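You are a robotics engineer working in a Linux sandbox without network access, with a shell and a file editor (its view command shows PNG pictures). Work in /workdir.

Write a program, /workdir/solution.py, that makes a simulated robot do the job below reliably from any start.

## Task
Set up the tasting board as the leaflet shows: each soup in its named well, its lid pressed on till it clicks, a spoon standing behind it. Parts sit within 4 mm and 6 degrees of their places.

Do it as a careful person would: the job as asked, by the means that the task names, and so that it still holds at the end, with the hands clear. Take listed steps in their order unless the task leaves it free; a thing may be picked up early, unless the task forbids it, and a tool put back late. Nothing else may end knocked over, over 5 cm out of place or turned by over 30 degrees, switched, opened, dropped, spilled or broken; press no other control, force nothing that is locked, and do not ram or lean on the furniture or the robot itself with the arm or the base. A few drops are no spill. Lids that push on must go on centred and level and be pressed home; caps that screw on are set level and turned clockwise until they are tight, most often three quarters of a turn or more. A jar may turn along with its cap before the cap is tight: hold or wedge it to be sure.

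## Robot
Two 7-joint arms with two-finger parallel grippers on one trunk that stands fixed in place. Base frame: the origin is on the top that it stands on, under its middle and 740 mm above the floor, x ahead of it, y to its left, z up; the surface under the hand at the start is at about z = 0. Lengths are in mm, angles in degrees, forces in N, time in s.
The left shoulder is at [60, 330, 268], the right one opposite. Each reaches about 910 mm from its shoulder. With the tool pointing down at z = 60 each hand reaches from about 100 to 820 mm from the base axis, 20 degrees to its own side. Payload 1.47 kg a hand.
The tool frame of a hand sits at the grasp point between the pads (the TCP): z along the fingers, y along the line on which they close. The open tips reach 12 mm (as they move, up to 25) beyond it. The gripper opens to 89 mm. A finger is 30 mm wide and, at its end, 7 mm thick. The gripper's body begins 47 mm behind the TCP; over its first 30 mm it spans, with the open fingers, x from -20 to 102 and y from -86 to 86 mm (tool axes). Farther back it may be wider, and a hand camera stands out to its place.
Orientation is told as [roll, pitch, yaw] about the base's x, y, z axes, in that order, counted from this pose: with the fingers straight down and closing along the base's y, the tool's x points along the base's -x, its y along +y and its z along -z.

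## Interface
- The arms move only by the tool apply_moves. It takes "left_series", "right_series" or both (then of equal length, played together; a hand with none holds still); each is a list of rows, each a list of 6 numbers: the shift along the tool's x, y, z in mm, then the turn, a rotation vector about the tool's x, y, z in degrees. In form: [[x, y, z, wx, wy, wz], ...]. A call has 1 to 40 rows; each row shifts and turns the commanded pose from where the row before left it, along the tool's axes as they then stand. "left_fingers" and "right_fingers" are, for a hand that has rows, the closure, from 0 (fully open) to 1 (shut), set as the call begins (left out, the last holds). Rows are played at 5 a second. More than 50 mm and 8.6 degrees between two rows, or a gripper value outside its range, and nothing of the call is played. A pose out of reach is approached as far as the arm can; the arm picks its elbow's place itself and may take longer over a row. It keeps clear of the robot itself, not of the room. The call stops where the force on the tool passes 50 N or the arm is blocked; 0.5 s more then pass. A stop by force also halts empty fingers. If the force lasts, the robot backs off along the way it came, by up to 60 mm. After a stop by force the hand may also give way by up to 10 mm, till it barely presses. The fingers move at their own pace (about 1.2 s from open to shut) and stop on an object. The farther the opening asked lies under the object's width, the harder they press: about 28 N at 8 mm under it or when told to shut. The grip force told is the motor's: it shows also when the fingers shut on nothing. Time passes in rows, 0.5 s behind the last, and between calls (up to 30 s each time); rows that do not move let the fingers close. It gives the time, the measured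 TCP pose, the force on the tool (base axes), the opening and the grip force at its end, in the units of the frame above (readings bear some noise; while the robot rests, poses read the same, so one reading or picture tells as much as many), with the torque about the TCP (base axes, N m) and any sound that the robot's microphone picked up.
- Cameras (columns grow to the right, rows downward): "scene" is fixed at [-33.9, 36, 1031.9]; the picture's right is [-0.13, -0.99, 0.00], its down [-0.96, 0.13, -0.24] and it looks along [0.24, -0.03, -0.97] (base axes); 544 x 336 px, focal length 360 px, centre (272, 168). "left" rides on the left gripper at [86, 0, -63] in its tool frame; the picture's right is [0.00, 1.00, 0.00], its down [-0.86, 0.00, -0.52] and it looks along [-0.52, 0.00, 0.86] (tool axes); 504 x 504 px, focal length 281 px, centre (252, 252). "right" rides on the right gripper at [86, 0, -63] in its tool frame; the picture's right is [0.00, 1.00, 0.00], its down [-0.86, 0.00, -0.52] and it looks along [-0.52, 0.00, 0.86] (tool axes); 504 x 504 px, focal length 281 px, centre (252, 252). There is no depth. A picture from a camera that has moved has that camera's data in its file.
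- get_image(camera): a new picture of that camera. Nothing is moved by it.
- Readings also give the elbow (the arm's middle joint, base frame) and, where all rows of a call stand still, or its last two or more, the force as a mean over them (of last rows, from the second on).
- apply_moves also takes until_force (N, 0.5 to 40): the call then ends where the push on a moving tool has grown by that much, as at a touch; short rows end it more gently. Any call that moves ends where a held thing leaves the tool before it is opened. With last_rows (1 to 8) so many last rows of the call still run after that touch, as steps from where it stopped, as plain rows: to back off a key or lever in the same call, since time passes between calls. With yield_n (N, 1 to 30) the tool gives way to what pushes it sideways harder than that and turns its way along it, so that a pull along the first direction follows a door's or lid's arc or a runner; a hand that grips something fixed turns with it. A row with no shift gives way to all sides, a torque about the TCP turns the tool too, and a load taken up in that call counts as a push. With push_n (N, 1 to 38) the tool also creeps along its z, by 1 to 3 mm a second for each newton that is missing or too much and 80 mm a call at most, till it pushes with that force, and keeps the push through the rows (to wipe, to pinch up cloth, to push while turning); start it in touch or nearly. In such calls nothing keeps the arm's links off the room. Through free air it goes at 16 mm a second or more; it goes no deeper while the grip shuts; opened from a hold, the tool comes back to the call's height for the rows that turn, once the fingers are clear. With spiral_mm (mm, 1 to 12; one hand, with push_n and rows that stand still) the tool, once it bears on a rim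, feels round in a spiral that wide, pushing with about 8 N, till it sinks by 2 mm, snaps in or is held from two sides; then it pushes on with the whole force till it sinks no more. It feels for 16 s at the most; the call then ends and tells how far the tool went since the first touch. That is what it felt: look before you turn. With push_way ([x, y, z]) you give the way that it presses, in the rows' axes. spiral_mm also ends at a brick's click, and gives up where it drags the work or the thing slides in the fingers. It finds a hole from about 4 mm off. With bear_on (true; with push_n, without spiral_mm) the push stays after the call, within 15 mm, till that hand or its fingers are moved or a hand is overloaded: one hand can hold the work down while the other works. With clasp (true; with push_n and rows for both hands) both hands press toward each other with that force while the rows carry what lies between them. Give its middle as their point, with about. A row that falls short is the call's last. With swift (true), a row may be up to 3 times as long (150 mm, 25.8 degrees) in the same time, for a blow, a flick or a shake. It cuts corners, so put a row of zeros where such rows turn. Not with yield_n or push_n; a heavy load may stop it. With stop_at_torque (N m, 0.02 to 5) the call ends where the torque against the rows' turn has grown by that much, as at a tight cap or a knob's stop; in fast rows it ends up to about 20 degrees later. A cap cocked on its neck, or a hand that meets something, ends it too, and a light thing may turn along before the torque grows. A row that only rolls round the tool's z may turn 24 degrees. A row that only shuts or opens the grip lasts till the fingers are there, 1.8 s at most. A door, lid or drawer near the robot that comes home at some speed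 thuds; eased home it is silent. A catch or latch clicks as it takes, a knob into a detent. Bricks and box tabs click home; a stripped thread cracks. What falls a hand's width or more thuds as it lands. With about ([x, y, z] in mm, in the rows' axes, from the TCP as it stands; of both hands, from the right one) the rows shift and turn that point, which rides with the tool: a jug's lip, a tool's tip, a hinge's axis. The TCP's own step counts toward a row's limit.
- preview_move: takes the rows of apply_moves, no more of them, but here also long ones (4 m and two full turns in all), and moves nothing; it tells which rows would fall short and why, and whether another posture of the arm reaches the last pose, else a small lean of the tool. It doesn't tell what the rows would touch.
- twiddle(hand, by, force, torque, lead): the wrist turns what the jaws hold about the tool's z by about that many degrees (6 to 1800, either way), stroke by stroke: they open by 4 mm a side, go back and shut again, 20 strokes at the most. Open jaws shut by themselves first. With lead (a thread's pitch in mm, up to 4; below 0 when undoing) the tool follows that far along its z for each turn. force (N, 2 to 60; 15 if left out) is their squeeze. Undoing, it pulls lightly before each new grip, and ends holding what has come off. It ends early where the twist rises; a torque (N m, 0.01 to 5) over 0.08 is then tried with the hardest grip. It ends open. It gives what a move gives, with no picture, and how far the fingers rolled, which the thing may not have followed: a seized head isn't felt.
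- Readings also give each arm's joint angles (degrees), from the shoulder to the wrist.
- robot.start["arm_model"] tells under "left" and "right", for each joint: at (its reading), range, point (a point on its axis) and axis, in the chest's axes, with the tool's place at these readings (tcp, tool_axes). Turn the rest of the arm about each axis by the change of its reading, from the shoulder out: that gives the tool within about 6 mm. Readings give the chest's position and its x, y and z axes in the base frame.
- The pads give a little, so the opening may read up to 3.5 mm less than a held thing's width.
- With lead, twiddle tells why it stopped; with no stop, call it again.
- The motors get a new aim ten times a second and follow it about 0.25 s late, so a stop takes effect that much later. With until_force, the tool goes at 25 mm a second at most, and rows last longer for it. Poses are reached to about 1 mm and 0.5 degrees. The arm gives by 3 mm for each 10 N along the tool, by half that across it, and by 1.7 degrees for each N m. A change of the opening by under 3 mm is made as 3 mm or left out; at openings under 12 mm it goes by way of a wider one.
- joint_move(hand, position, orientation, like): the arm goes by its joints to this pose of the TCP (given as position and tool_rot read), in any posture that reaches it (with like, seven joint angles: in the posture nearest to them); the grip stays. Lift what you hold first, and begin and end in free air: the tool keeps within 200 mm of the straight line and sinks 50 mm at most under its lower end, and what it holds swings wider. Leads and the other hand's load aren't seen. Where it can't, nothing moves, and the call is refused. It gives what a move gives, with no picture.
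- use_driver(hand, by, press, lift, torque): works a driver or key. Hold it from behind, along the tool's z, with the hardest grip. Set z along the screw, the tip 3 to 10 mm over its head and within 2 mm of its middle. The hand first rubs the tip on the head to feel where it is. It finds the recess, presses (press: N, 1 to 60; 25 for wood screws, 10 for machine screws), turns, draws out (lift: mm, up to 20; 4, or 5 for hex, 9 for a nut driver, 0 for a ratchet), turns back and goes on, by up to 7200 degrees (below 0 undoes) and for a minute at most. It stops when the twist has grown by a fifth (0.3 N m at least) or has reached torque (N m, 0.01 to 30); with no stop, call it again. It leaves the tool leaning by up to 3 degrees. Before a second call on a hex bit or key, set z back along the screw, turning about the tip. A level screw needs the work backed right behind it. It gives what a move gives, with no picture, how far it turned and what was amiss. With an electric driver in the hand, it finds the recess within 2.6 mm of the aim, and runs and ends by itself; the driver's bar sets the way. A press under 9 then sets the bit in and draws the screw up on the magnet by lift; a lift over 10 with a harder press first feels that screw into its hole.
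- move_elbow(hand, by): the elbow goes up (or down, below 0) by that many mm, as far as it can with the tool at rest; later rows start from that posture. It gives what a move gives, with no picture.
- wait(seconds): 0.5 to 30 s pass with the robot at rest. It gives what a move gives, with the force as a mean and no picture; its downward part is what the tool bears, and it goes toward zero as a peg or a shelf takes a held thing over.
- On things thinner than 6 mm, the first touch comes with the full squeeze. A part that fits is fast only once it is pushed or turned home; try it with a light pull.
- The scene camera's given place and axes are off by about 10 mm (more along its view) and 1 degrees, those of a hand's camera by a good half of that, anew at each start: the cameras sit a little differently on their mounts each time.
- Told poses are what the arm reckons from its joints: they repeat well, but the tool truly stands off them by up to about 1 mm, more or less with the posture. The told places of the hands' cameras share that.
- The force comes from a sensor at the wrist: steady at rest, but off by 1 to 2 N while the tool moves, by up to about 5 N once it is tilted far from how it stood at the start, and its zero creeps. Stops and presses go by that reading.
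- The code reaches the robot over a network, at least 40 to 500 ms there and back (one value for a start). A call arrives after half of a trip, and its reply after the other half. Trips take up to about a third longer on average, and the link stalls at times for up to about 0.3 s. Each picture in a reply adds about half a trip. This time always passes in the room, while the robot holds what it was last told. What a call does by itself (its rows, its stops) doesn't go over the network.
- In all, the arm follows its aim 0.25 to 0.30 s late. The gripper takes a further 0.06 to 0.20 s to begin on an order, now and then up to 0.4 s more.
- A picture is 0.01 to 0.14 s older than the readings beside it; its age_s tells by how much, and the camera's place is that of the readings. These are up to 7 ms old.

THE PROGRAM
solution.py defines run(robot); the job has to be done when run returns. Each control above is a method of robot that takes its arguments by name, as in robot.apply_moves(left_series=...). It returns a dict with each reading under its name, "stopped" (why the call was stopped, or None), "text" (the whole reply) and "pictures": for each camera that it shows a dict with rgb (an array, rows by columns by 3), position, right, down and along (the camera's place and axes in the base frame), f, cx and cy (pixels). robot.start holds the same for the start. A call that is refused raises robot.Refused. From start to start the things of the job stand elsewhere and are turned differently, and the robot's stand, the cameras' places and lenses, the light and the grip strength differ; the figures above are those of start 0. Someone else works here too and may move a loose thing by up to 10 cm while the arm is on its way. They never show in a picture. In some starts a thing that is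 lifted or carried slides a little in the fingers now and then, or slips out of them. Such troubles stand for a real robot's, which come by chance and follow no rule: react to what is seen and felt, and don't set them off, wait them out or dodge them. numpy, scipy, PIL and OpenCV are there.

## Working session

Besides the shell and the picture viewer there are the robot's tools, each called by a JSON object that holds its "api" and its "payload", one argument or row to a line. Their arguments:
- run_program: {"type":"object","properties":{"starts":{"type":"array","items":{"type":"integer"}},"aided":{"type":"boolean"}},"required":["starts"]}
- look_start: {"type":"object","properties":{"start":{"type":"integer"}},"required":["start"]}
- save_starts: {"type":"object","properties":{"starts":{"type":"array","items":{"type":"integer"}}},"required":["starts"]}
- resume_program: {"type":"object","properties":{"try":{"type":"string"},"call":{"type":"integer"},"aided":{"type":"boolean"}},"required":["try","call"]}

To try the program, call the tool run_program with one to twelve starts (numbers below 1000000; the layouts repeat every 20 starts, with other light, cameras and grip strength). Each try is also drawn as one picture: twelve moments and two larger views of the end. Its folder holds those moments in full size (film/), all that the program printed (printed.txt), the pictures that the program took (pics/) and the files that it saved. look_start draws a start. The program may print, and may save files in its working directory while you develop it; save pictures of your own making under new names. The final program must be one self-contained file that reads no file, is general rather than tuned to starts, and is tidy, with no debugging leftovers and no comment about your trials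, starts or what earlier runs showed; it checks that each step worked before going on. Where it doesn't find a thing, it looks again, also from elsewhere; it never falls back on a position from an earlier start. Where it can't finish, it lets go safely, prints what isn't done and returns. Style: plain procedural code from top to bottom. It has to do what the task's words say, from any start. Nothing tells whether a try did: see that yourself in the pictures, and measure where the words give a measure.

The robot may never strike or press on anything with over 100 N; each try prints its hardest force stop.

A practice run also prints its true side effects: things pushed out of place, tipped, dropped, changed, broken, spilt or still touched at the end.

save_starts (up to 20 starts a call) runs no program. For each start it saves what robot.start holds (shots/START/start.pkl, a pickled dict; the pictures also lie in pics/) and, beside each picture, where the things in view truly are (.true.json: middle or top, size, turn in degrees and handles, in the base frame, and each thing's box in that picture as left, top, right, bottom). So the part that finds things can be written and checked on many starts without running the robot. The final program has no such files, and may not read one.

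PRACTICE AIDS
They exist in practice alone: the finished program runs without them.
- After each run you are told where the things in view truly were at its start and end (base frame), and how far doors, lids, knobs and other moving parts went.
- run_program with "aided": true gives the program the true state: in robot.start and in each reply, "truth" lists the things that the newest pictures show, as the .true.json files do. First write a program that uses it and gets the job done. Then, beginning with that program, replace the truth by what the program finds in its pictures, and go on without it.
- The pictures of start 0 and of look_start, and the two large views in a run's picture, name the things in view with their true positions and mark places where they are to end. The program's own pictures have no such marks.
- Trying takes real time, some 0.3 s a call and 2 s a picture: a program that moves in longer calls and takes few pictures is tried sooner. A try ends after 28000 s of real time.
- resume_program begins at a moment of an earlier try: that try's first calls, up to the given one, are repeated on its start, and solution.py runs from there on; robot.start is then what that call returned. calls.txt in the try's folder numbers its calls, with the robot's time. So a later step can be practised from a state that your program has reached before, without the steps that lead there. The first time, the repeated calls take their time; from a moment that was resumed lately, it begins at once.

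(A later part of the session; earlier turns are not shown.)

```bash
cd /workdir && cat src/e_job*
```

```text
# ---------------------------------------------------------------- getting to know the table

def read_labels(view):
    """Sets the camera's white from the label strip and reads which soup each well is for."""
    margins = [(x, y, 0.4) for x in (-56.7, -31.3) for y in range(-150, 151, 10)]
    paper = colour_at(view, placed(world["board"], margins))
    bars = [colour_at(view, placed(world["board"], [(-36.5, y + along, 0.4) for along in range(-30, 31, 5)])) for y in WELL_YS]
    if paper is not None:
        white[view["hand"]] = paper
        soups = [soup_of(view, bar, 0.7 * paper) for bar in bars if bar is not None]
        if len(set(soups)) == len(WELL_YS):
            world["soups"] = dict(zip(WELL_YS, soups))


def meet_board(robot, hand):
    """Finds the board from above, and learns from closer views how the hand's camera sits."""
    side = SIDE[hand]
    for x, y in ((370, 50), (340, -90), (340, 190), (280, 50)):
        pose = np.array([x, y, 310, 0, 0.0])
        pose[4] = side * max(0, 45 - winding(hand, pose))
        travel(robot, hand, pose, 310)
        wide = look(robot, hand)
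        board = find_board(wide, "bare board", pose, 260)
        if board is not None:
            break
    else:
        raise Stuck("the board is nowhere to be seen")
    if "board" not in world:
        world["middle"] = board[:2]
    matches = [(wide, match_edges(wide, "bare board", board, 2))]
    world["board"] = calibrate(hand, matches, board)
    for wound in (50, 130, 210, 90, 170, 250):
        yaw = bearing(hand, world["board"]) + side * wound
        pose = np.r_[on_board(-30, side * 20, 0)[:2] + 40 * turned([0, 0, 0, 0, yaw])[:2, 0], 140, 0, yaw]
        travel(robot, hand, pose, 140)
        view = look(robot, hand)
        board = find_board(view, "bare board", world["board"], 30)
        if board is not None:
            matches.append((view, match_edges(view, "bare board", board, 2)))
            world["board"] = calibrate(hand, matches, board)
        if len(matches) >= 4:
            for view, _ in matches[::-1]:
                read_labels(view)
            if "soups" in world:
                break
    else:
        raise Stuck("the board and its labels cannot be made out from close by")
    world.setdefault("leaflet", on_board(120, 0, 0))
    for pose, _ in search(wide, "leaflet", world["leaflet"], 90, np.arange(-16, 17, 2.0), 3, 6, least=0.9)[:1]:
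        world["leaflet"] = pose


def views_round(robot, hand, spot, height):
    """Pictures of a spot from all round it, one after another."""
    middle = world["middle"]
    over = np.array([np.clip(spot[0], 230, middle[0] + 70), np.clip(spot[1] - middle[1], -400, 400) + middle[1], height, 0, 0])
    for turn in (55, 140, 225, 305)[::1 if winding(hand, aim[hand][0]) < 180 else -1]:
        over[4] = bearing(hand, over) + SIDE[hand] * turn
        if within_reach(hand, over) and not travel(robot, hand, over.copy(), height, width=FULL_WIDTH):
            yield look(robot, hand)


def follow_board(robot, hand):
    """Looks whether the board has been shifted, and notes where it now is."""
    for view in views_round(robot, hand, world["board"], 220):
        board = find_board(view, "strip", world["board"], 150)
        if board is not None:
            board, share = fit(view, "board", at_height(board, BOARD_TOP), (5, 5, 0, 0, 2))
            note("BOARD", board - world["board"], share)
            if share > 0.6:
                if gap(board, world["board"]) > 4 or abs(board[4] - world["board"][4]) > 1.5:
                    world["board"] = board
                return


def survey(robot, hand, enough, least=1):
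    """Looks over the hand's side of the table from one place after another, till enough is known."""
    side, (x, y) = SIDE[hand], world["middle"]
    spots = [(340, 60, 300, 150), (380, 200, 300, 90), (350, 340, 300, 140), (x + 40, 280, 280, 50),
             (x, 60, 280, 20), (290, -40, 250, 190), (290, 180, 220, 200), (330, 380, 220, 90)]
    for count, (ahead, aside, height, yaw) in enumerate(spots, 1):
        pose = np.array([ahead, y + side * aside, height, 0, side * yaw])
        if not within_reach(hand, pose):
            continue
        travel(robot, hand, pose, 200, width=FULL_WIDTH)
        view = look(robot, hand)
        notice(view, pose, 380)
        if world["block"] is None and (hand == "right" or count > least):
            world["block"] = find_block(view, pose, 330)
        if count >= least and enough():
            return True
    return False


def spots_of(kind, y):
    """Where the things lie that could serve the well at y."""
    if kind == "cup":
        return [cup for soup, cup in world["cups"].items() if soup == world["soups"][y]]
    if kind == "lid":
        return [lid for lid in world["lids"] if over_board(lid)] or world["lids"]
    return [] if world["block"] is None else [in_block(place) for place in world["spoons"]]


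def remember(kind, y, spot):
    if kind == "cup":
        world["cups"][world["soups"][y]] = spot
    elif kind == "lid":
        world["lids"].append(spot)


def forget(kind, spot):
    if kind == "cup":
        world["cups"] = {soup: cup for soup, cup in world["cups"].items() if gap(cup, spot) > 25}
    elif kind == "lid":
        world["lids"] = [lid for lid in world["lids"] if gap(lid, spot) > 25]
    else:
        world["spoons"] = [y for y in world["spoons"] if gap(in_block(y), spot) > 15]


# ---------------------------------------------------------------- fetching

def sight(view, kind, spot, y):
    """The exact pose of the thing expected at the spot, or None if it isn't there."""
    if kind == "spoon":
        place = min(BLOCK_YS, key=lambda place: gap(in_block(place), spot))
        block, share = fit(view, "block", world["block"], (4, 4, 2, 0, 2), (9, 5, 3, 2))
        world["block"] = at_height(block, BLOCK_TOP) if share > 0.6 else find_block(view, spot, 200)
        return raised(in_block(place), block[2] - BLOCK_TOP) if share > 0.6 else None
    pose, share = best_fit(view, kind, spot, NEARBY, (3, 3, 1.5, 0, 0))
    there = share > 0.55 if kind == "lid" else share > 0.42 and soup_in(view, pose) == world["soups"][y]
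    if not there:
        forget(kind, spot)
    notice(view, spot, 240)
    return pose if there else None


def holds(hand, kind):
    return KINDS[kind]["shut"] + 2 < readings[hand + "_gripper_width"] < KINDS[kind]["width"] + 4


def missed(hand, pick):
    """Notes that a grip has failed, and gives what an empty hand brings back."""
    world["missed"].append(pick)
    return hand, None, None


def fetch(robot, kind, y):
    """Picks up a thing for the well at y. Returns the hand, its pose for setting the thing down
    and the thing's marked point in tool axes; the last two are None if it has got nothing."""
    size = KINDS[kind]
    hand, spot, pick, put = choose_grip(robot, kind, spots_of(kind, y), target_of(kind, y))
    if travel(robot, hand, raised(pick, 55), 150, width=size["open"]):
        return missed(hand, pick)
    for height in (55, 35):
        if height < 55:
            move(robot, hand, [raised(pick, height)], 10)
        view = look(robot, hand)
        seen = sight(view, kind, spot, y)
        if seen is None:
            return missed(hand, pick)
        spot, pick = seen, grip_poses(kind, seen, pick[3], [pick[4] + (seen[4] - spot[4]) * (kind == "spoon")])[0]
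    lower(robot, hand, pick, 4)
    grip, axes = measured(hand)
    if grip[2] < pick[2] + 4:
        set_fingers(robot, hand, size["shut"])
    if not holds(hand, kind):
        if kind == "spoon" and not spoon_in(view, at_height(spot, BLOCK_TOP)):
            forget(kind, spot)
        set_fingers(robot, hand, size["open"])
        rise(robot, hand, pick[2] + 55)
        return missed(hand, pick)
    forget(kind, spot)
    return hand, put, (spot[:3] - grip[:3]) @ axes * [1, 0, 1]


# ---------------------------------------------------------------- carrying

def pose_for(point, held, put):
    """The hand's pose, turned as put, that brings the held thing's marked point to a point."""
    return np.r_[point[:3] - tool_axes(put) @ held, put[3:]]


def carry(robot, hand, kind, held, end):
    """Takes the held thing to the end pose; tells whether it is still in the hand."""
    for _ in range(3):
        here = aim[hand][0]
        if gap(here, end) < 25:
            way = [at_height(here, end[2]), end]
        else:
            ways = (way for way in low_ways(hand, kind, held, end)[:8] if can_follow(robot, hand, np.vstack([way[:-1:3], end])))
            way = next(ways, way_between(here, end, 150))
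        if not (move(robot, hand, way[:1], 12) or move(robot, hand, way[1:] if len(way) > 1 else way)) or not holds(hand, kind):
            break
    return holds(hand, kind)


def see_held(view, kind, held, put):
    """Where the held cup or lid now sits in the fingers, and the hand's pose that levels it.
    What it covers in the picture is masked."""
    size, (pose, axes) = KINDS[kind], measured(view["hand"])
    expected = np.r_[pose[:3] + axes @ held, pose[3] - put[3], pose[4]]
    fits = [fit(view, "held " + kind, raised(expected, -down), (3, 2, 3, 5, 0), (7, 4, 3, 2)) for down in (0, 4, 8, 12)]
    fits = [(share - np.abs(thing - expected) @ [0, 0, 0.005, 0.02, 0], thing) for thing, share in fits if share > 0.5]
    thing = max(fits, key=lambda pair: pair[0])[1] if fits else expected
    note("held", kind, (thing[:3] - expected[:3]) @ axes, thing[3], max([pair[0] for pair in fits] + [0]))
    foot = 19 if kind == "cup" else size["radius"] + 1
    hide(view, placed(thing, np.array(circle(size["radius"] + 1, 24, 1) + circle(foot, 24, 1, z=-size["depth"]))[:, :3]))
    return (thing[:3] - pose[:3]) @ axes, np.r_[put[:3], pose[3] - thing[3] if abs(thing[3]) > 2 else put[3], put[4]]


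def put_aside(robot, hand, poses, costs):
    """Sets what the hand holds down on the table, in the best of these poses that it gets to."""
    width = readings[hand + "_gripper_width"]
    for _ in range(3):
        down = roomiest(robot, hand, poses, costs, width + 20)
        if down is None or not move(robot, hand, way_between(aim[hand][0], at_height(down, 115), 170), 30):
            break
        world["missed"].append(down)
        if readings[hand + "_gripper_width"] < width - 3:
            break
    if readings[hand + "_gripper_width"] > width - 3:
        lower(robot, hand, at_height(aim[hand][0], poses[0, 2]), 3)
    set_fingers(robot, hand, max(width + 22, 30))


def deliver(robot, hand, kind, y, put, held):
    """Carries the held thing to its place and sets it there; tells whether it sits as it should."""
    mark, height = {"cup": ("well", BOARD_TOP), "lid": ("cup", KINDS["cup"]["to"]), "spoon": ("hole", BOARD_TOP)}[kind]
    for over in (38, 50, 64, 44):
        if not carry(robot, hand, kind, held, pose_for(raised(target_of(kind, y), over), held, put)):
            return False
        view = look(robot, hand)
        sits, level = (held, put) if kind == "spoon" else see_held(view, kind, held, put)
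        place, share = best_fit(view, mark, at_height(target_of(kind, y), height), NEARBY, (3, 3, 1.5 * (kind != "spoon"), 0, 0))
        note("mark", place - at_height(target_of(kind, y), height), share)
        if share < 0.45:
            continue
        if kind == "spoon":
            return set_spoon(robot, hand, y, put, held, place)
        place = raised(place, KINDS[kind]["to"] - height)
        seat = pose_for(place, sits, level)
        sounds.clear()
        move(robot, hand, [raised(seat, 22)], 10)
        touched = lower(robot, hand, raised(seat, -6), 3)
        note("seat", measured(hand)[0] - seat, touched)
        if touched and measured(hand)[0][2] < seat[2] + 4:
            return leave_cup(robot, hand, y, place) if kind == "cup" else press_lid(robot, hand, place)
        rise(robot, hand, seat[2] + 22, 10)
    put_aside(robot, hand, *free_places(hand, put[3]))
    return False


# ---------------------------------------------------------------- setting down

def leave_cup(robot, hand, y, rim):
    """Lets go of the cup; tells whether the right soup stands in the well."""
    set_fingers(robot, hand, 64)
    rise(robot, hand, rim[2] + 60)
    view = look(robot, hand)
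    cup, share = best_fit(view, "cup", rim, NEARBY, (3, 3, 3, 0, 0))
    note("cup", cup - rim, share)
    return share > 0.42 and gap(cup, rim) < 3 and cup[2] < rim[2] + 5 and soup_in(view, cup) == world["soups"][y]


def lid_on(robot, hand, flange):
    """Looks from above: the lid's pose if it lies centred on its cup, else None."""
    rise(robot, hand, flange[2] + 60)
    lid, share = best_fit(look(robot, hand), "lid", flange, NEARBY, (3, 3, 3, 0, 0))
    note("lid", lid - flange, share)
    return lid if share > 0.55 and gap(lid, flange) < 2.5 and lid[2] < flange[2] + 3.5 else None


def press_lid(robot, hand, flange):
    """Lets go of the lid, sees that it is centred, and presses on its flange till it clicks. One that
    takes the full force silently and stays centred was home already."""
    set_fingers(robot, hand, 44)
    lid = lid_on(robot, hand, flange)
    if lid is None:
        return False
    upright = np.r_[0, aim[hand][0][4]]
    if abs(aim[hand][0][3]) > 1:
        move(robot, hand, [np.r_[raised(lid, 60)[:3], upright]], 20)
        lid = best_fit(look(robot, hand), "lid", lid, NEARBY, (3, 3, 3, 0, 0))[0]
    over = np.r_[lid[:3], upright]
    move(robot, hand, [raised(over, 42)], 10)
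    lower(robot, hand, raised(over, 18), 4)
    note("touch", measured(hand)[0] - over)
    touch = aim[hand][0]
    for force in (12, 20, 27, 33, 38):
        move(robot, hand, [touch], rest=5, push_n=force)
        clicked = any("snap" in sound or "click" in sound for sound in sounds)
        if clicked:
            break
    rise(robot, hand, touch[2] + 30, 15)
    aim[hand] = measured(hand)
    return clicked or lid_on(robot, hand, lid) is not None


def set_spoon(robot, hand, y, put, held, hole):
    """Rests the spoon's end on the board beside the hole, where the picture shows exactly how far
    apart the two are, and then lowers it in."""
    beside = placed(hole, [-9, 0, 0])
    for _ in range(4):
        rest = pose_for(beside, held, put)
        move(robot, hand, [raised(rest, 22)], 10)
        if not lower(robot, hand, raised(rest, -8), 2.5, 2) or not holds(hand, "spoon"):
            break
        view, (touch, axes) = look(robot, hand), measured(hand)
        tip = spoon_end(view, touch[:3] + axes @ held)
        if tip is None:
            break
        hole = best_fit(view, "hole", hole, NEARBY, (3, 3, 0, 0, 0))[0]
        note("tip", (tip - touch[:3]) @ axes - held, "hole", hole[:2] - tip[:2])
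        held = (tip - touch[:3]) @ axes
        entry = pose_for(hole, held, put)
        move(robot, hand, [raised(aim[hand][0], 4), raised(entry, 4)], 4)
        lower(robot, hand, raised(entry, 1.5), 2.5)
        lower(robot, hand, raised(entry, -18), 2.5, 2)
        note("seat", measured(hand)[0] - entry)
        if measured(hand)[0][2] < entry[2] - 6:
            release_spoon(robot, hand)
            rise(robot, hand, entry[2] + 42)
            return spoon_in(look(robot, hand), hole)
        rise(robot, hand, entry[2] + 22)
    if holds(hand, "spoon"):
        put_aside(robot, hand, *free_places(hand, put[3]))
    return False


def release_spoon(robot, hand):
    """Opens in two steps, so that the pads don't flick the spoon."""
    move(robot, hand, [aim[hand][0]], width=9, rest=5)
    set_fingers(robot, hand, 26)


def straighten(robot, kind, y):
    """A spoon can lean or stand turned in its hole. The hand turns it by its bowl, and tips it back
    upright with fingers that close round the bowl without gripping. One that is gone is set anew.
    Tells whether the spoon had to be touched."""
    top = raised(target_of(kind, y), BOWL_MIDDLE + 10)
    hand, across = best_turn(top, (90, 270), 36)
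    for count in range(16):
        travel(robot, hand, np.r_[placed(across, [80, 0, 0])[:2], 150, 0, across[4]], 150, width=36)
        seen = stance_of(look(robot, hand), y)
        if seen is None:
            world["done"].remove((kind, y))
            serve(robot, kind, y)
            world["done"].append((kind, y))
            continue
        hole, lean, twist = seen
        upright = np.hypot(*lean) < 2.9 + 0.1 * count
        note("stance", lean, twist, _tilt(y))
        if upright and abs(twist) < 3.5:
            return count > 0
        if upright or abs((twist + 90) % 180 - 90) > 20:
            swing = -np.clip(twist, -95, 95)
            grip = best_turn(hole + [0, 0, 0, 0, twist], (90, 270), 36, [hand], swing)[1]
            travel(robot, hand, raised(grip, 46), 150, width=36)
            lower(robot, hand, grip, 3)
            set_fingers(robot, hand, 0)
            move(robot, hand, [aim[hand][0] + [0, 0, 0, 0, swing]], rest=2)
            release_spoon(robot, hand)
        else:
            way = np.degrees(np.arctan2(lean[1], lean[0]))
            width = np.hypot(*turned([0, 0, 0, 0, way - twist])[:2, 0] * [5, 19]) + 2
            around = np.r_[placed(hole, [*-0.27 * lean, 0])[:2], best_turn(top, (way + 90, way + 270), width + 26, [hand])[1][2:]]
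            travel(robot, hand, raised(around, 36), 150, width=width + 26)
            lower(robot, hand, around, 3)
            set_fingers(robot, hand, width + 8)
            move(robot, hand, [aim[hand][0]], width=width, rest=5)
            set_fingers(robot, hand, width + 26)
        rise(robot, hand, 150)
    raise Stuck("it may still lean or stand turned")


def best_turn(spot, turns, width, hands=("right", "left"), swing=0):
    """A hand, and its pose at the spot with one of these turns from the spot's yaw, that has most
    room and can swing on by that much."""
    choices = []
    for hand, pitch in product(hands, (0, 8, 16)):
        poses = np.array([[*spot[:3], pitch, spot[4] + turn + full] for turn in turns for full in range(-720, 721, 360)])
        poses = poses[within_reach(hand, poses) & within_reach(hand, raised(poses, 55) + [0, 0, 0, 0, swing])]
        if len(poses):
            costs = tightness(poses, width, spot) + pitch + 20 * hands.index(hand) + 0.01 * np.abs(poses[:, 4] - aim[hand][0][4])
            choices.append((costs.min(), hand, poses[costs.argmin()]))
    if not choices:
        raise Stuck("no hand gets there")
    return min(choices, key=lambda choice: choice[0])[1:]


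# ---------------------------------------------------------------- when a thing has gone astray

def hunt(robot, kind, y, likely):
    """Looks for the thing that has gone astray, in the likely places and from the last of them
    outward. Notes it if it stands upright; else gives its pose."""
    follow_board(robot, min(SIDE, key=lambda hand: gap(likely[0], aim[hand][0])))
    known = [target_of(kind, well) for well in WELL_YS if (kind, well) in world["done"]]
    known += list(world["cups"].values()) if kind == "cup" else spots_of(kind, y)
    others = [placed(pose, [0, 0, SHAPES[kind][0]]) for pose in known]
    places = [np.array([x, world["middle"][1] + aside]) for x in (220, world["middle"][0] + 60) for aside in range(-400, 401, 200)]
    best, best_score = None, 0.35 if kind == "cup" else 0.5
    for place in likely + sorted(places, key=lambda place: gap(place, likely[-1])):
        hands = [hand for hand in SIDE if 200 < gap(place, SHOULDER[hand]) < 620] or [nearer_hand(place)]
        hand = min(hands, key=lambda hand: gap(place, aim[hand][0]))
        views = list(views_round(robot, hand, place, 180))
        middle, score = locate(views, kind, world["soups"][y], place, 140, others) if len(views) > 1 else (None, 0)
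        if score > 0.35:
            closer = list(views_round(robot, hand, middle, 135))
            middle, score = locate(closer if len(closer) > 1 else views, kind, world["soups"][y], middle, 24, others)
        if score > best_score:
            best, best_score = middle, score
        if best_score > 0.5:
            break
        if kind == "cup":
            for view in views:
                notice(view, place, 200)
            if spots_of(kind, y):
                return None
    if best is None:
        raise Stuck(f"the {kind} that went astray cannot be found")
    thing = np.r_[placed(best, [0, 0, -SHAPES[kind][0]]), best[3:]]
    note("TRUE", _true(kind, best))
    if kind == "spoon" or thing[3] > 14:
        return thing
    remember(kind, y, thing * [1, 1, 1, thing[3] > 5, 1])
    return None


def lift_fallen(robot, kind, y, thing):
    """Picks up a fallen thing with a leaning hand, and turns the hand to right it. A cup or lid is
    then stood on the table. A spoon is kept as in fetch; if it lay where the hand couldn't lean
    enough, it is laid down again where there is room."""
    width, target = 2 * KINDS[kind]["radius"], target_of(kind, y)
    hand, pick, upright, direct = choose_fallen_grip(robot, kind, thing, target)
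    note("fallen grip", hand, pick, upright)
    if travel(robot, hand, raised(pick, 70), 150, width=width + 16) or move(robot, hand, [raised(pick, 30)], 10):
        return missed(hand, pick)
    if lower(robot, hand, raised(pick, -2), 3, 2):
        rise(robot, hand, aim[hand][0][2] + 0.8)
    gripped = aim[hand][0][2] < pick[2] + 8 and abs(set_fingers(robot, hand, width - 9) - width + 1) < 4.5
    grip, axes = measured(hand)
    if not gripped:
        set_fingers(robot, hand, width + 16)
        return missed(hand, pick)
    away = placed(thing, [0, 0, SHAPES[kind][0]])[:2] - np.array([on_board(0, well, 0)[:2] for well in WELL_YS])
    away = min(away, key=np.linalg.norm)
    move(robot, hand, [aim[hand][0] + np.r_[12 * away / np.linalg.norm(away), 20, 0, 0]], 5)
    rise(robot, hand, pick[2] + 60, 15)
    if direct:
        held, turns = (thing[:3] - grip[:3]) @ axes * [1, 0, 1], np.arange(-360, 361, 10)
        puts = np.array([pose_for(target, held, [0, 0, 0, upright, target[4] + turn]) for turn in turns])
        behind_lid = np.cos(np.radians(turns)) > 0.4
        put = roomiest(robot, hand, puts, 0.15 * np.abs((turns + 90) % 180 - 90) + 200 * behind_lid, 26, target)
        if put is not None:
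            move(robot, hand, [np.r_[aim[hand][0][:2], 140, upright, pick[4]]], 20)
            return hand, put, held
    if kind == "spoon":
        poses, costs = free_places(hand, upright - 90 * np.sign(upright))
        taker, takes = nearer_hand(target), poses * [1, 1, 0, 0, 1] + [0, 0, 22, 70, 180 * (upright > 0)]
        takes[:, 4] -= SIDE[taker] * 360 * (winding(taker, takes) // 360)
        unfit = ~within_reach(taker, takes) | (np.linalg.norm(poses[:, :2] - pick[:2], axis=1) < 40)
        put_aside(robot, hand, poses, costs + 2 * tightness(takes, 22) + 0.2 * np.abs(winding(taker, takes) - 180) + 500 * unfit)
    else:
        put_aside(robot, hand, *free_places(hand, np.clip(upright, *PUT_PITCHES[kind])))
    return hand, None, None


# ---------------------------------------------------------------- the job

def landed(robot, kind, y, fallen):
    """Whether the thing has fallen right into its place, and can stay there."""
    target = target_of(kind, y)
    if kind == "spoon":
        return fallen is not None and fallen[3] < 25 and gap(fallen, target) < 12
    if not any(np.linalg.norm((spot - target)[:3]) < 5 for spot in spots_of(kind, y)):
        return False
    hand, over = best_turn(raised(target, 60), range(0, 360, 30), 64)
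    travel(robot, hand, over, 150)
    sounds.clear()
    stays = leave_cup(robot, hand, y, target) if kind == "cup" else press_lid(robot, hand, target)
    if stays:
        forget(kind, target)
    return stays


def serve(robot, kind, y):
    """Brings one thing to its place at the well at y, trying again where a step fails."""
    fallen, target = None, target_of(kind, y)
    for _ in range(10):
        if readings["t"] > PATIENCE:
            raise Stuck("there was no time left for it")
        for hand in ("left", "right") if kind == "cup" else ("right", "left"):
            if fallen is None and not spots_of(kind, y) and (kind != "spoon" or world["block"] is None):
                survey(robot, hand, lambda: spots_of(kind, y))
        if fallen is None and not spots_of(kind, y):
            fallen = hunt(robot, kind, y, [target])
        if landed(robot, kind, y, fallen):
            return True
        hand, put, held = fetch(robot, kind, y) if fallen is None else lift_fallen(robot, kind, y, fallen)
        if put is not None and deliver(robot, hand, kind, y, put, held):
            return True
        if put is None and fallen is None:
            if not over_board(world["missed"][-1]):
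                continue
            forget(kind, world["missed"][-1])
        last = aim[hand][0]
        set_fingers(robot, hand, max(readings[hand + "_gripper_width"], KINDS[kind]["open"]))
        rise(robot, hand, 180)
        fallen = hunt(robot, kind, y, [target, last] if put is not None and gap(last, target) > 100 else [last])
    raise Stuck(f"the {kind} would not go into its place")


def let_go(robot):
    """Sets down whatever a hand still holds, and takes both hands clear."""
    for hand in SIDE:
        if readings[hand + "_gripper_force"] > 8 and readings[hand + "_gripper_width"] > 2:
            put_aside(robot, hand, *free_places(hand, aim[hand][0][3]))
        park(robot, hand)


def attempt(robot, step, kind, y):
    """Takes a step for the well at y and gives what it tells; where it fails, notes why."""
    world["faults"].pop((kind, y), None)
    try:
        return step(robot, kind, y)
    except (Stuck, robot.Refused) as why:
        note("STUCK", why)
        world["faults"][kind, y] = str(why)
        let_go(robot)
        return False


def run(robot):
    readings.update(robot.start)
    world.update(middle=np.array([370.0, 0]), cups={}, lids=[], block=None, spoons=list(BLOCK_YS), done=[], missed=[], faults={})
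    for hand in SIDE:
        aim[hand], mount[hand], white[hand] = measured(hand), np.zeros(6), np.full(3, 220.0)
    try:
        meet_board(robot, "right")
        survey(robot, "right", lambda: len(world["lids"]) >= 4 and world["block"] is not None, least=2)
        meet_board(robot, "left")
        survey(robot, "left", lambda: len(world["cups"]) >= 4, least=2)
    except (Stuck, robot.Refused) as why:
        print("Nothing is done:", why)
        return let_go(robot)
    for kind, _, y in product(KINDS, range(2), WELL_YS):
        if (kind, y) not in world["done"] and ("cup", y) not in world["faults"].keys() - {(kind, y)}:
            if attempt(robot, serve, kind, y):
                world["done"].append((kind, y))
    for _ in range(5):
        touched = [attempt(robot, straighten, "spoon", y) for y in WELL_YS if ("spoon", y) in world["done"]]
        if not any(touched):
            break
    let_go(robot)
    for kind, y in product(KINDS, WELL_YS):
        if (kind, y) in world["faults"] or (kind, y) not in world["done"]:
            print(f"Not done: the {kind} for the {world['soups'][y]} well:", world["faults"].get((kind, y), "its cup is missing"))
```

```bash
cd /workdir && cat src/c_vision.py src/c_stray.py
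```

```text
# ---------------------------------------------------------------- outlines of the things
# An outline is a list of edge points (x, y, z), each with the level direction (dx, dy) in
# which the picture gets brighter there.

def circle(radius, count, brighter, x=0, y=0, z=0):
    """A round edge; brighter is 1 where the outside is the brighter side, else -1."""
    angles = np.arange(count) * 2 * np.pi / count
    return [(x + radius * c, y + radius * s, z, brighter * c, brighter * s)
            for c, s in zip(np.cos(angles), np.sin(angles))]


def bead(radius, brighter):
    """An edge of a cup's rolled rim as it shows from the side of -x, but for where the pads touch."""
    return [(x, y, -0.95 * brighter * x / radius, dx, dy) for x, y, _, dx, dy in circle(radius, 32, brighter) if abs(y) < 0.95 * radius]


def oblong(x0, x1, half, pitch, z=0):
    """The edge of a bright oblong."""
    along, across = np.arange(-half + 5, half - 4, pitch), np.arange(x0 + 4, x1 - 3, pitch / 3)
    return ([(x, y, z, way, 0) for x, way in ((x0, 1), (x1, -1)) for y in along]
            + [(x, way * half, z, 0, -way) for way in (1, -1) for x in across])


def loop(wide, long, z, across=0, count=20):
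    """Points round an oval and a step ahead of each; it lies level, or upright if across is 2."""
    angles = np.arange(count)[:, None] * 2 * np.pi / count + [0, 0.1]
    points = np.zeros((count, 2, 3)) + [0, 0, z]
    points[..., 1] += wide * np.sin(angles)
    points[..., across] += long * np.cos(angles)
    return points


def handle(length, pitch):
    """The end of a spoon's handle and that much of its sides."""
    return ([point for point in circle(3, 20, -1) if point[0] < 0]
            + [(x, 3 * way, 0, 0, -way) for way in (1, -1) for x in np.arange(0, length, pitch)])


STRIP_EDGE = oblong(-58, -30, 160.2, 10, z=0.4)
HOLE_EDGES = [point for y in WELL_YS for point in circle(3.6, 10, 1, x=HOLE_X, y=y)]
WELL_EDGES = [point for y in WELL_YS for point in circle(20.7, 20, 1, y=y)]

# Each outline comes with the layer of the picture in which it shows best.
OUTLINES = {name: (layer, np.array(points, float)) for name, layer, points in (
    ("strip", "grey", STRIP_EDGE),
    ("board", "grey", STRIP_EDGE + HOLE_EDGES),
    ("bare board", "grey", STRIP_EDGE + HOLE_EDGES + WELL_EDGES),
    ("well", "grey", circle(20.7, 32, 1)),
    ("hole", "grey", circle(3.6, 20, 1)),
    ("cup", "blue", circle(25.7, 32, -1) + circle(23.8, 32, 1)),
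    ("far cup", "blue", circle(26.6, 24, -1) + circle(22.6, 24, 1)),
    ("held cup", "blue", bead(25.3, -1) + bead(23.8, 1) + [point for point in circle(18.5, 36, -1, z=-43.1) if point[0] < -4]),
    ("lid", "blue", circle(28.4, 48, -1)),
    ("held lid", "blue", circle(18.2, 32, -1, z=10.6) + [point for point in circle(28.4, 48, -1, z=-7.4) if point[0] < -8]),
    ("block", "blue", oblong(-22, 22, 85, 8)),
    ("leaflet", "blue", [(0, y, 0, 1, 0) for y in range(-200, 201, 20)] + 3 * [(8, 214, 0, 0, -1), (8, -214, 0, 0, 1)]),
    ("tip", "warm", handle(7, 1.5)),
)}
SPOON_PARTS = np.array([np.vstack([loop(9.4, 16.3, BOWL_MIDDLE, 2) - [1.6, 0, 0], loop(6, 8.4, BOWL_MIDDLE, 2) + [1.3, 0, 0]]),
                        np.vstack([loop(2.8, 2.8, 14), loop(2.8, 2.8, 60)])])[:, :, 0]
NEARBY = [(x, y, 0) for x in (0, -4, 4) for y in (0, -4, 4)]


def hand_boxes(width):
    """The fingers, their links, the body and the camera as boxes (low, high) in tool axes."""
    half, tip = width / 2, 25 - 13 * (width / FULL_WIDTH) ** 3
    boxes = []
    for way in (1, -1):
        boxes += [np.sort([[-15, way * half, tip - 40], [15, way * (half + 12), tip]], axis=0),
                  np.sort([[-18, way * (half + 4), -47], [18, way * (half + 36), tip - 36]], axis=0)]
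    return np.array(boxes + [[[-40, -half - 42, -260], [40, half + 42, -47]], [[0, -40, -110], [102, 40, -47]]])


# ---------------------------------------------------------------- seeing

def make_view(hand, picture):
    """A picture with its camera, and with a mask of what the fingers leave free."""
    left, _, right = np.linalg.svd(np.array([picture["right"], picture["down"], picture["along"]], float).T)
    view = {"hand": hand, "told place": np.array(picture["position"], float), "told axes": left @ right,
            "f": picture["f"], "centre": np.array([picture["cx"], picture["cy"]]) - 0.5,
            "rgb": picture["rgb"].astype(np.float32)}
    view["blue"] = cv2.GaussianBlur(view["rgb"][..., 2], (0, 0), 0.6)
    view["grey"] = cv2.GaussianBlur(view["rgb"].mean(axis=2), (0, 0), 0.6)
    balanced = cv2.GaussianBlur(view["rgb"], (0, 0), 0.6) * np.float32(255 / white[hand])
    hue = cv2.cvtColor(balanced, cv2.COLOR_RGB2HSV)[..., 0]
    warmth = balanced[..., 0] - 1.7 * balanced[..., 2]
    view["warm"] = np.clip(warmth, 0, 40)
    view["orange"] = np.clip(warmth, 0, 80) * np.clip((14 - np.abs(hue - 25)) / 4, 0, 1)
    view["free"] = np.zeros(view["grey"].shape, np.float32)
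    view["free"][4:-4, 4:-4] = 1
    pose, axes = measured(hand)
    for box in hand_boxes(readings[hand + "_gripper_width"])[:4]:
        hide(view, np.array(list(product(*box.T))) @ axes.T + pose[:3])
    return view


def hide(view, points):
    """Masks the part of the picture that a body with these corners covers."""
    cv2.fillConvexPoly(view["free"], cv2.convexHull(np.clip(project(view, points), -5000, 5000).astype(np.int32)), 0)


def look(robot, hand):
    return make_view(hand, robot.get_image(camera=hand)["pictures"][hand])


def camera(view, fix=None):
    fix = mount[view["hand"]] if fix is None else fix
    axes = view["told axes"]
    return view["told place"] + axes @ fix[:3], axes @ Rotation.from_rotvec(fix[3:], degrees=True).as_matrix()


def project(view, points, fix=None):
    place, axes = camera(view, fix)
    local = (points - place) @ axes
    return view["centre"] + view["f"] * local[..., :2] / np.maximum(local[..., 2:], 1.0)


def values_at(image, pixels, order=1):
    return map_coordinates(image, [pixels[..., 1], pixels[..., 0]], order=order, prefilter=False)


def search(view, name, around, reach, yaws=(0,), cell=2.0, step=2.0, least=0.5):
    """Poses within reach of a point where the picture fits an outline, the best first."""
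    layer, outline = OUTLINES[name]
    margin, size = int((np.hypot(*outline[:, :2].T).max() + step) / cell) + 2, int(reach / cell)
    ticks = np.arange(-size - margin, size + margin + 1) * cell
    grid = np.stack(np.meshgrid(ticks, ticks, [0], indexing="ij"), axis=-1)[:, :, 0] + around[:3]
    pixels = project(view, grid).astype(np.float32)
    top = np.log(cv2.remap(view[layer], pixels, None, cv2.INTER_LINEAR) + 10)
    top[cv2.remap(view["free"], pixels, None, cv2.INTER_NEAREST) == 0] = np.nan
    scores = np.zeros((len(yaws), 2 * size + 1, 2 * size + 1), np.float32)
    for score, yaw in zip(scores, yaws):
        turn = turned([0, 0, 0, 0, yaw])[:2, :2]
        for point in outline:
            sides = [np.rint(turn @ (point[:2] + way * step * point[3:5]) / cell).astype(int) + margin for way in (1, -1)]
            bright, dark = (top[row:row + 2 * size + 1, column:column + 2 * size + 1] for row, column in sides)
            score += np.nan_to_num(np.tanh((bright - dark) / 0.15)) / len(outline)
    best = scores.max(axis=0)
    spread = int(20 / cell) * 2 + 1
    peaks = np.argwhere((best >= least) & (best == cv2.dilate(best, np.ones((spread, spread)))))
    peaks = sorted(map(tuple, peaks), key=lambda peak: -best[peak])[:10]
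    return [(np.r_[grid[row + margin, column + margin], 0, yaws[scores[:, row, column].argmax()]], best[row, column])
            for row, column in peaks]


def match_edges(view, name, pose, reach):
    """For each point of the outline at this pose: the edge nearby in the picture, if any."""
    layer, outline = OUTLINES[name]
    points, ways = outline[:, :3], np.c_[outline[:, 3:], np.zeros(len(outline))]
    pixels, beside, ahead = (project(view, placed(pose, points + shift)) for shift in (0, np.cross(ways, [0, 0, 0.1]), 0.1 * ways))
    normals = (beside - pixels)[:, ::-1] * [1, -1]
    normals *= np.sign((normals * (ahead - pixels)).sum(axis=1, keepdims=True)) / (np.linalg.norm(normals, axis=1, keepdims=True) + 1e-9)
    ticks = np.arange(-reach - 0.75, reach + 0.76, 0.25)
    profiles = values_at(view[layer], pixels[:, None] + ticks[:, None] * normals[:, None], order=3)
    slopes = profiles[:, 4:] - profiles[:, :-4]
    peak = np.clip(slopes.argmax(axis=1), 1, slopes.shape[1] - 2)
    before, at, after = (slopes[np.arange(len(peak)), peak + k] for k in (-1, 0, 1))
    offsets = ticks[2:-2][peak] + 0.125 * np.clip((before - after) / (before - 2 * at + after - 1e-9), -2, 2)
    visible = values_at(view["free"], pixels, order=0) > 0
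    found = visible & (at > 1 + 0.02 * profiles.mean(axis=1)) & (np.abs(offsets) < reach)
    return points[found], (pixels + offsets[:, None] * normals)[found], normals[found], visible.sum()


def misfit(view, match, pose, fix=None):
    points, pixels, normals, _ = match
    return ((project(view, placed(pose, points), fix) - pixels) * normals).sum(axis=1)


def fit(view, name, pose, slack, reaches=(5, 3, 2)):
    """Draws an outline onto the edges in the picture; slack tells how far each part of the
    pose may be off. Returns the pose and the share of the visible outline that bears it out."""
    first, slack = np.array(pose, float), np.array(slack, float)
    change = np.zeros(5)
    for reach in reaches:
        match = match_edges(view, name, first + change * slack, reach)
        if len(match[0]) < 8 or match[3] < 0.3 * len(OUTLINES[name][1]):
            return first, 0.0

        def errors(trial):
            off = misfit(view, match, first + trial * slack) / (0.2 * reach)
            return np.r_[np.sign(off) * np.sqrt(np.log1p(off ** 2)), trial]

        change = least_squares(errors, change, max_nfev=20).x
    pose = first + change * slack
    return pose, (np.abs(misfit(view, match, pose)) < 1.0).sum() / match[3]


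def best_fit(view, name, pose, shifts, slack, reaches=(5, 3, 2)):
    """The best of the fits that begin at these shifts from the pose."""
    return max((fit(view, name, pose + np.r_[shift, 0, 0], slack, reaches) for shift in shifts), key=lambda result: result[1])


def colour_at(view, points):
    pixels = project(view, np.array(points, float))
    pixels = pixels[values_at(view["free"], pixels, order=0) > 0]
    if len(pixels) < 0.5 * len(points):
        return None
    return np.median([values_at(view["rgb"][..., band], pixels) for band in range(3)], axis=1)


def soup_of(view, colour, backdrop):
    """Which soup has this colour. Glare only adds white, so the white part is left out; shade
    makes a colour dark, but not dull."""
    light, around = (np.array([colour, backdrop]) / white[view["hand"]]) ** 2.2
    tint = light - light.min()
    if tint.max() < min(0.27 * around.max(), 0.65 * light.max()):
        return DARK_SOUP
    hue = cv2.cvtColor(np.float32([[tint ** (1 / 2.2)]]), cv2.COLOR_RGB2HSV)[0, 0, 0]
    return min(SOUP_HUES, key=lambda soup: abs((hue - SOUP_HUES[soup] + 180) % 360 - 180))


def soup_in(view, cup):
    colour = colour_at(view, placed(cup, np.array(circle(6, 8, 1, z=-8) + circle(11, 8, 1, z=-8))[:, :3]))
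    return None if colour is None else soup_of(view, colour, np.median(view["rgb"][view["free"] > 0], axis=0))


def spoon_in(view, hole):
    """Whether a spoon's handle rises from the hole."""
    points = np.array(list(product((-2, 0, 2), (-2, 0, 2), range(4, 16, 2)))) + hole[:3]
    return values_at(view["orange"], project(view, points)).mean() > 2.5


def spoon_end(view, guess):
    """Where the rounded end of a held spoon rests on the board, or None if it isn't near the guess.
    Its outline is taken to face the camera."""
    ball = np.r_[guess[:2], BOARD_TOP + KINDS["spoon"]["radius"]]
    x, y, z = ball - camera(view)[0]
    facing = np.r_[ball, np.degrees([-np.arctan2(np.hypot(x, y), -z), np.arctan2(y, x)])]
    for spread in (1, 2.5):
        ball, share = best_fit(view, "tip", facing, spread * np.array(NEARBY), (4, 3, 0, 0, 0))
        if share > 0.5:
            return np.r_[ball[:2], BOARD_TOP]
    return None


def find_board(view, name, around, reach):
    """The board's pose, from that outline of it; None if it isn't in view."""
    for pose, _ in search(view, name, np.r_[around[:2], BOARD_TOP], reach, np.arange(-30, 31, 2.0), 3, 4, least=0.25)[:2]:
        pose, share = fit(view, name, pose, (9, 9, 8, 0, 3), (12, 8, 5, 3, 2))
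        if share > 0.7:
            return pose
    return None


def calibrate(hand, matches, board):
    """Works out how the camera sits, from views of the board with the wrist turned several ways."""
    def errors(values):
        fix, board, shifts = values[:6], np.r_[values[6:8], BOARD_TOP, 0, values[8]], values[9:].reshape(-1, 3)
        offs = [misfit(view, match, board + np.r_[shift, 0, 0], fix) / 0.3 for (view, match), shift in zip(matches, shifts)]
        offs = np.concatenate(offs)
        return np.r_[np.sign(offs) * np.sqrt(2 * np.sqrt(1 + offs ** 2) - 2), fix * [0.2, 0.2, 0.12, 2, 2, 2], 4 * shifts.ravel()]

    first = np.r_[mount[hand], board[[0, 1, 4]], np.zeros(3 * len(matches))]
    values = least_squares(errors, first, max_nfev=40).x
    mount[hand] = values[:6]
    return np.r_[values[6:8], BOARD_TOP, 0, values[8]]


def on_board(x, y, z):
    board = world["board"]
    return np.r_[placed(board, [x, y, 0])[:2], z, 0, board[4]]


def in_block(y):
    block = world["block"]
    return np.r_[placed(block, [0, y, 0])[:2], BLOCK_FLOOR, 0, block[4]]


def over_board(poses, margin=0):
    local = np.abs((poses[..., :3] - world["board"][:3]) @ turned(world["board"]))
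    return (local[..., 0] < 63 + margin) & (local[..., 1] < 165 + margin)


def loose(pose):
    """Whether a place lies on the free top: not on the board, nor among the stock behind."""
    middle = world["middle"]
    return not over_board(pose) and 0 < pose[0] < middle[0] + TABLE_BACK and abs(pose[1] - middle[1]) < TABLE_HALF


def find_block(view, around, reach):
    fits = [fit(view, "block", pose, (4, 4, 0, 0, 3))
            for pose, _ in search(view, "block", np.r_[around[:2], BLOCK_TOP], reach, np.arange(-90, 90, 5.0), 3, 5, least=0.7)[:3]]
    fits = [(share, pose) for pose, share in fits if share > 0.8 and loose(pose)]
    return max(fits, key=lambda pair: pair[0])[1] if fits else None


def notice(view, around, reach):
    """Notes the loose cups and lids that the view shows within reach of a point."""
    for pose, _ in search(view, "far cup", np.r_[around[:2], KINDS["cup"]["depth"]], reach, cell=1, least=0.65):
        soup = soup_in(view, pose)
        if soup and loose(pose):
            world["cups"] = {name: cup for name, cup in world["cups"].items() if gap(cup, pose) > 25} | {soup: pose}
    for pose, _ in search(view, "lid", np.r_[around[:2], KINDS["lid"]["depth"]], reach, step=4, least=0.7):
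        pose, share = fit(view, "lid", pose, (4, 4, 0, 0, 0))
        colour = colour_at(view, placed(pose, np.array(circle(24, 16, 1))[:, :3]))
        pale = colour is not None and np.ptp(np.log(colour / white[view["hand"]])) < 0.25
        if share > 0.85 and pale and loose(pose):
            world["lids"] = [lid for lid in world["lids"] if gap(lid, pose) > 35] + [pose]


def stance_of(view, y):
    """From right above the spoon behind the well at y, by fitting its silhouette: its hole's pose at
    the height of the bowl, and the spoon's lean (x, y) and twist in degrees. None if it isn't there."""
    lid, share = best_fit(view, "lid", on_board(0, y, KINDS["lid"]["to"]), 2 * np.array(NEARBY), (3, 3, 2, 0, 0))
    hole = raised(target_of("spoon", y), BOWL_MIDDLE)
    if share > 0.6:
        hole[:2] = placed(lid, [HOLE_X, 0, 0])[:2]
    ticks = np.arange(-24, 24, 0.25)
    grid = np.stack(np.meshgrid(ticks, ticks, [0]), axis=-1)[:, :, 0]
    pixels, eye = project(view, placed(hole, grid)), (camera(view)[0] - hole[:3]) @ turned(hole)
    blot = grid[values_at(view["orange"], pixels) > 30]
    if len(blot) < 300:
        return None
    warm = values_at(view["rgb"] @ ([255, 0, -255] / white[view["hand"]]), pixels, order=3)
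    warm = np.clip((warm - np.percentile(warm, 30, axis=0) - 36) / 20, -1, 1)

    def mismatch(stance):
        axes = turned([0, 0, 0, 0, stance[2]]).T + np.outer([0, 0, 1], np.radians([*stance[:2], 0]))
        points = SPOON_PARTS @ axes + [*stance[3:], -BOWL_MIDDLE] - eye
        mask = np.zeros(warm.shape, np.uint8)
        for part in (eye - points * eye[2] / points[..., 2:])[..., :2]:
            cv2.fillConvexPoly(mask, cv2.convexHull(np.int32((part + 24) * 64 + 0.5)), 255, cv2.LINE_AA, 4)
        return stance[3:] @ stance[3:] - (mask * warm).sum() / (255 * 16)

    starts = np.array([[np.r_[0.87 * blot.mean(axis=0)[:2], twist + half, 0, 0] for half in (0, 180)] for twist in range(0, 180, 10)])
    steps = np.vstack([np.zeros(5), np.diag([1.5, 1.5, 8, 1, 1])])
    fits = [minimize(mismatch, start, method="Nelder-Mead", options={"initial_simplex": start + steps, "xatol": 0.05, "fatol": 0.05})
            for start in min(starts, key=lambda pair: sum(map(mismatch, pair)))]
    stance = min(fits, key=lambda result: result.fun).x
    return hole, stance[:2], (stance[2] + 180) % 360 - 180


# ---------------------------------------------------------------- finding a thing that has fallen

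# Per kind: the height of its middle over its marked point, its edges, and points inside it.
SHAPES = {
    "cup": (-18, np.vstack([loop(24.8, 24.8, 0, count=36), loop(18, 18, -44, count=12)]),
            np.vstack([loop(17, 17, -10, count=6), loop(12, 12, -34, count=6)])[:, 0]),
    "lid": (0, np.vstack([loop(28.4, 28.4, 0), loop(28.4, 28.4, -7.4), loop(18.2, 18.2, 10.6, count=14)]),
            np.vstack([loop(25, 25, -3, count=10), loop(12, 12, 8, count=3), loop(0, 0, -3, count=1)])[:, 0]),
    "spoon": (45, np.vstack([loop(9.5, 15, BOWL_MIDDLE, 2), [[(0, y, z), (0, y, z + 1)] for y in (-3, 3) for z in range(3, 60, 5)]]),
              np.vstack([loop(6, 11, BOWL_MIDDLE, 2, 6)[:, 0], [(0, 0, z) for z in (2, 4, 20, 40, 55)]])),
}


def evidence(view, kind, soup):
    """Three layers: the edges in the picture with their direction (as twice its angle, in two
    parts), and how much the colour is like that of the thing."""
    light = np.log(cv2.GaussianBlur(view["rgb"], (0, 0), 0.7) / np.float32(white[view["hand"]]) + 0.03)
    down, right = np.gradient(light, axis=(0, 1))
    slopes = right + 1j * down
    edges = (slopes ** 2).sum(axis=2) / ((np.abs(slopes) ** 2).sum(axis=2) + 0.004)
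    tint = light[..., ::2] - light[..., 1:2]
    if kind == "cup":
        wood = np.median(np.vstack([tint[np.linalg.norm(tint - WOOD_TINT, axis=2) < 0.12], WOOD_TINT]), axis=0)
        *way, least = SOUP_TINTS[soup]
        like = np.clip(((tint - wood) @ way - least) / 0.06, 0, 1) * np.clip((-0.4 - light[..., 1]) / 0.2, soup != DARK_SOUP, 1)
    elif kind == "lid":
        like = np.clip(2.5 - np.linalg.norm(tint - [-0.02, 0.03], axis=2) / 0.08, 0, 1) * np.clip((light[..., 1] + 1.1) / 0.2, 0, 1)
    else:
        like = np.clip(view["orange"] / 40, 0, 1)
    return np.dstack([edges.real, edges.imag, like]).astype(np.float32) * view["free"][..., None]


def clearance(points, margin):
    """How high these points are over the table, the board or what sits in its wells, all taken
    to be wider by the margin."""
    local = (points - world["board"][:3]) @ turned(world["board"])
    ground = BOARD_TOP * over_board(points, margin)
    for y in WELL_YS:
        off = np.hypot(local[..., 0], local[..., 1] - y)
        ground[off < 20.7 - margin] = 9
        for kind, top in (("cup", 53), ("lid", 63)):
            if (kind, y) in world["done"]:
                ground[off < KINDS[kind]["radius"] + margin] = top
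    return points[..., 2] - ground


def support(views, layers, kind, poses):
    """How well the pictures bear out the thing's edges and colour, with its middle at these poses."""
    middle, edges, inside = SHAPES[kind]
    points = (np.vstack([edges[:, 0], edges[:, 1], inside]) - [0, 0, middle]) @ turned(poses).transpose(0, 2, 1) + poses[:, None, :3]
    count, length, scores = len(edges), np.linalg.norm(edges[:, 1] - edges[:, 0], axis=1), []
    for view, layer in zip(views, layers):
        pixels = project(view, points).astype(np.float32)
        values = cv2.remap(layer, pixels, None, cv2.INTER_LINEAR)
        scale = np.linalg.norm(poses[:, :3] - view["told place"], axis=1, keepdims=True) / view["f"] / length
        along = (pixels[:, count:2 * count] - pixels[:, :count]) @ [1, 1j] * scale + 1e-6
        fits = -((values[:, :count, :2] @ [1, -1j]) * along ** 2).real / np.maximum(np.abs(along), np.abs(along) ** 2)
        scores.append((0.3 + fits.mean(axis=1)) * values[:, 2 * count:, 2].mean(axis=1))
    lowest = clearance(points, -5).min(axis=1)
    return np.mean(scores, axis=0) - np.clip(0.03 * (np.abs(lowest - 2) - 5), 0, 0.3)


def settle(views, layers, kind, middle):
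    """The pose with its middle near that point that fits the pictures best, and how well it does.
    Poses are tried at random, and the best of them are varied less and less."""
    rng, best = np.random.default_rng(0), np.tile(np.r_[middle, 0, 0, 0], (400, 1))
    for spread, keep in ((7, 200), (4, 100), (3, 60), (2, 40), (1.5, 20), (1, 10), (0.6, 10), (0.3, 1)):
        trials = np.repeat(best, 20, axis=0)
        trials += rng.normal(size=trials.shape) * spread * np.repeat([1, 0.025 if kind == "spoon" else 0.05], 3)
        trials[:, 3:] /= np.linalg.norm(trials[:, 3:], axis=1, keepdims=True)
        poses = np.c_[trials[:, :3], np.degrees(np.arccos(trials[:, 5])), np.degrees(np.arctan2(trials[:, 4], trials[:, 3]))]
        scores = support(views, [cv2.GaussianBlur(layer, (0, 0), 0.7 + 0.5 * spread) for layer in layers], kind, poses)
        best = trials[np.argsort(-scores)[:keep]]
    return poses[scores.argmax()], scores.max()


def locate(views, kind, soup, around, reach, others):
    """The middle and turn of a thing that may lie any way round within reach of a point, apart
    from the middles of the others, and how well the pictures bear that out."""
    layers, ticks = [evidence(view, kind, soup) for view in views], np.arange(-reach, reach + 1, 4)
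    middles = np.array(list(product(around[0] + ticks, around[1] + ticks, range(3, 45 if kind == "spoon" else 66, 4))))
    likeness = np.mean([values_at(cv2.GaussianBlur(layer[..., 2], (0, 0), 3 if kind == "spoon" else 12), project(view, middles))
                        for view, layer in zip(views, layers)], axis=0)
    likeness[(np.abs(clearance(middles, -5) - 18) > 20) | ((middles - world["leaflet"][:3]) @ turned(world["leaflet"])[:, 0] > 10)] = 0
    if world["block"] is not None:
        likeness[np.abs((middles - world["block"][:3]) @ turned(world["block"]) / [22, 85, 99]).max(axis=1) < 1] = 0
    for x, y, radius, _ in fixtures():
        likeness[np.hypot(middles[:, 0] - x, middles[:, 1] - y) < radius + 20] = 0
    apart = 40 if kind == "cup" else 20
    for other in others:
        likeness[np.linalg.norm(middles - other, axis=1) < apart + 8] = 0
    found = [(None, 0)]
    for _ in range(6 if reach > 50 else 2):
        middle = middles[likeness.argmax()]
        likeness[np.linalg.norm(middles - middle, axis=1) < 30] = 0
        pose, score = settle(views, layers, kind, middle)
        free = all(gap(pose, post) > post[2] + 15 for post in fixtures())
        if free and all(np.linalg.norm(pose[:3] - other) > apart for other in others):
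            found.append((pose, score))
    note("located", *max(found, key=lambda pair: pair[1]))
    return max(found, key=lambda pair: pair[1])
```

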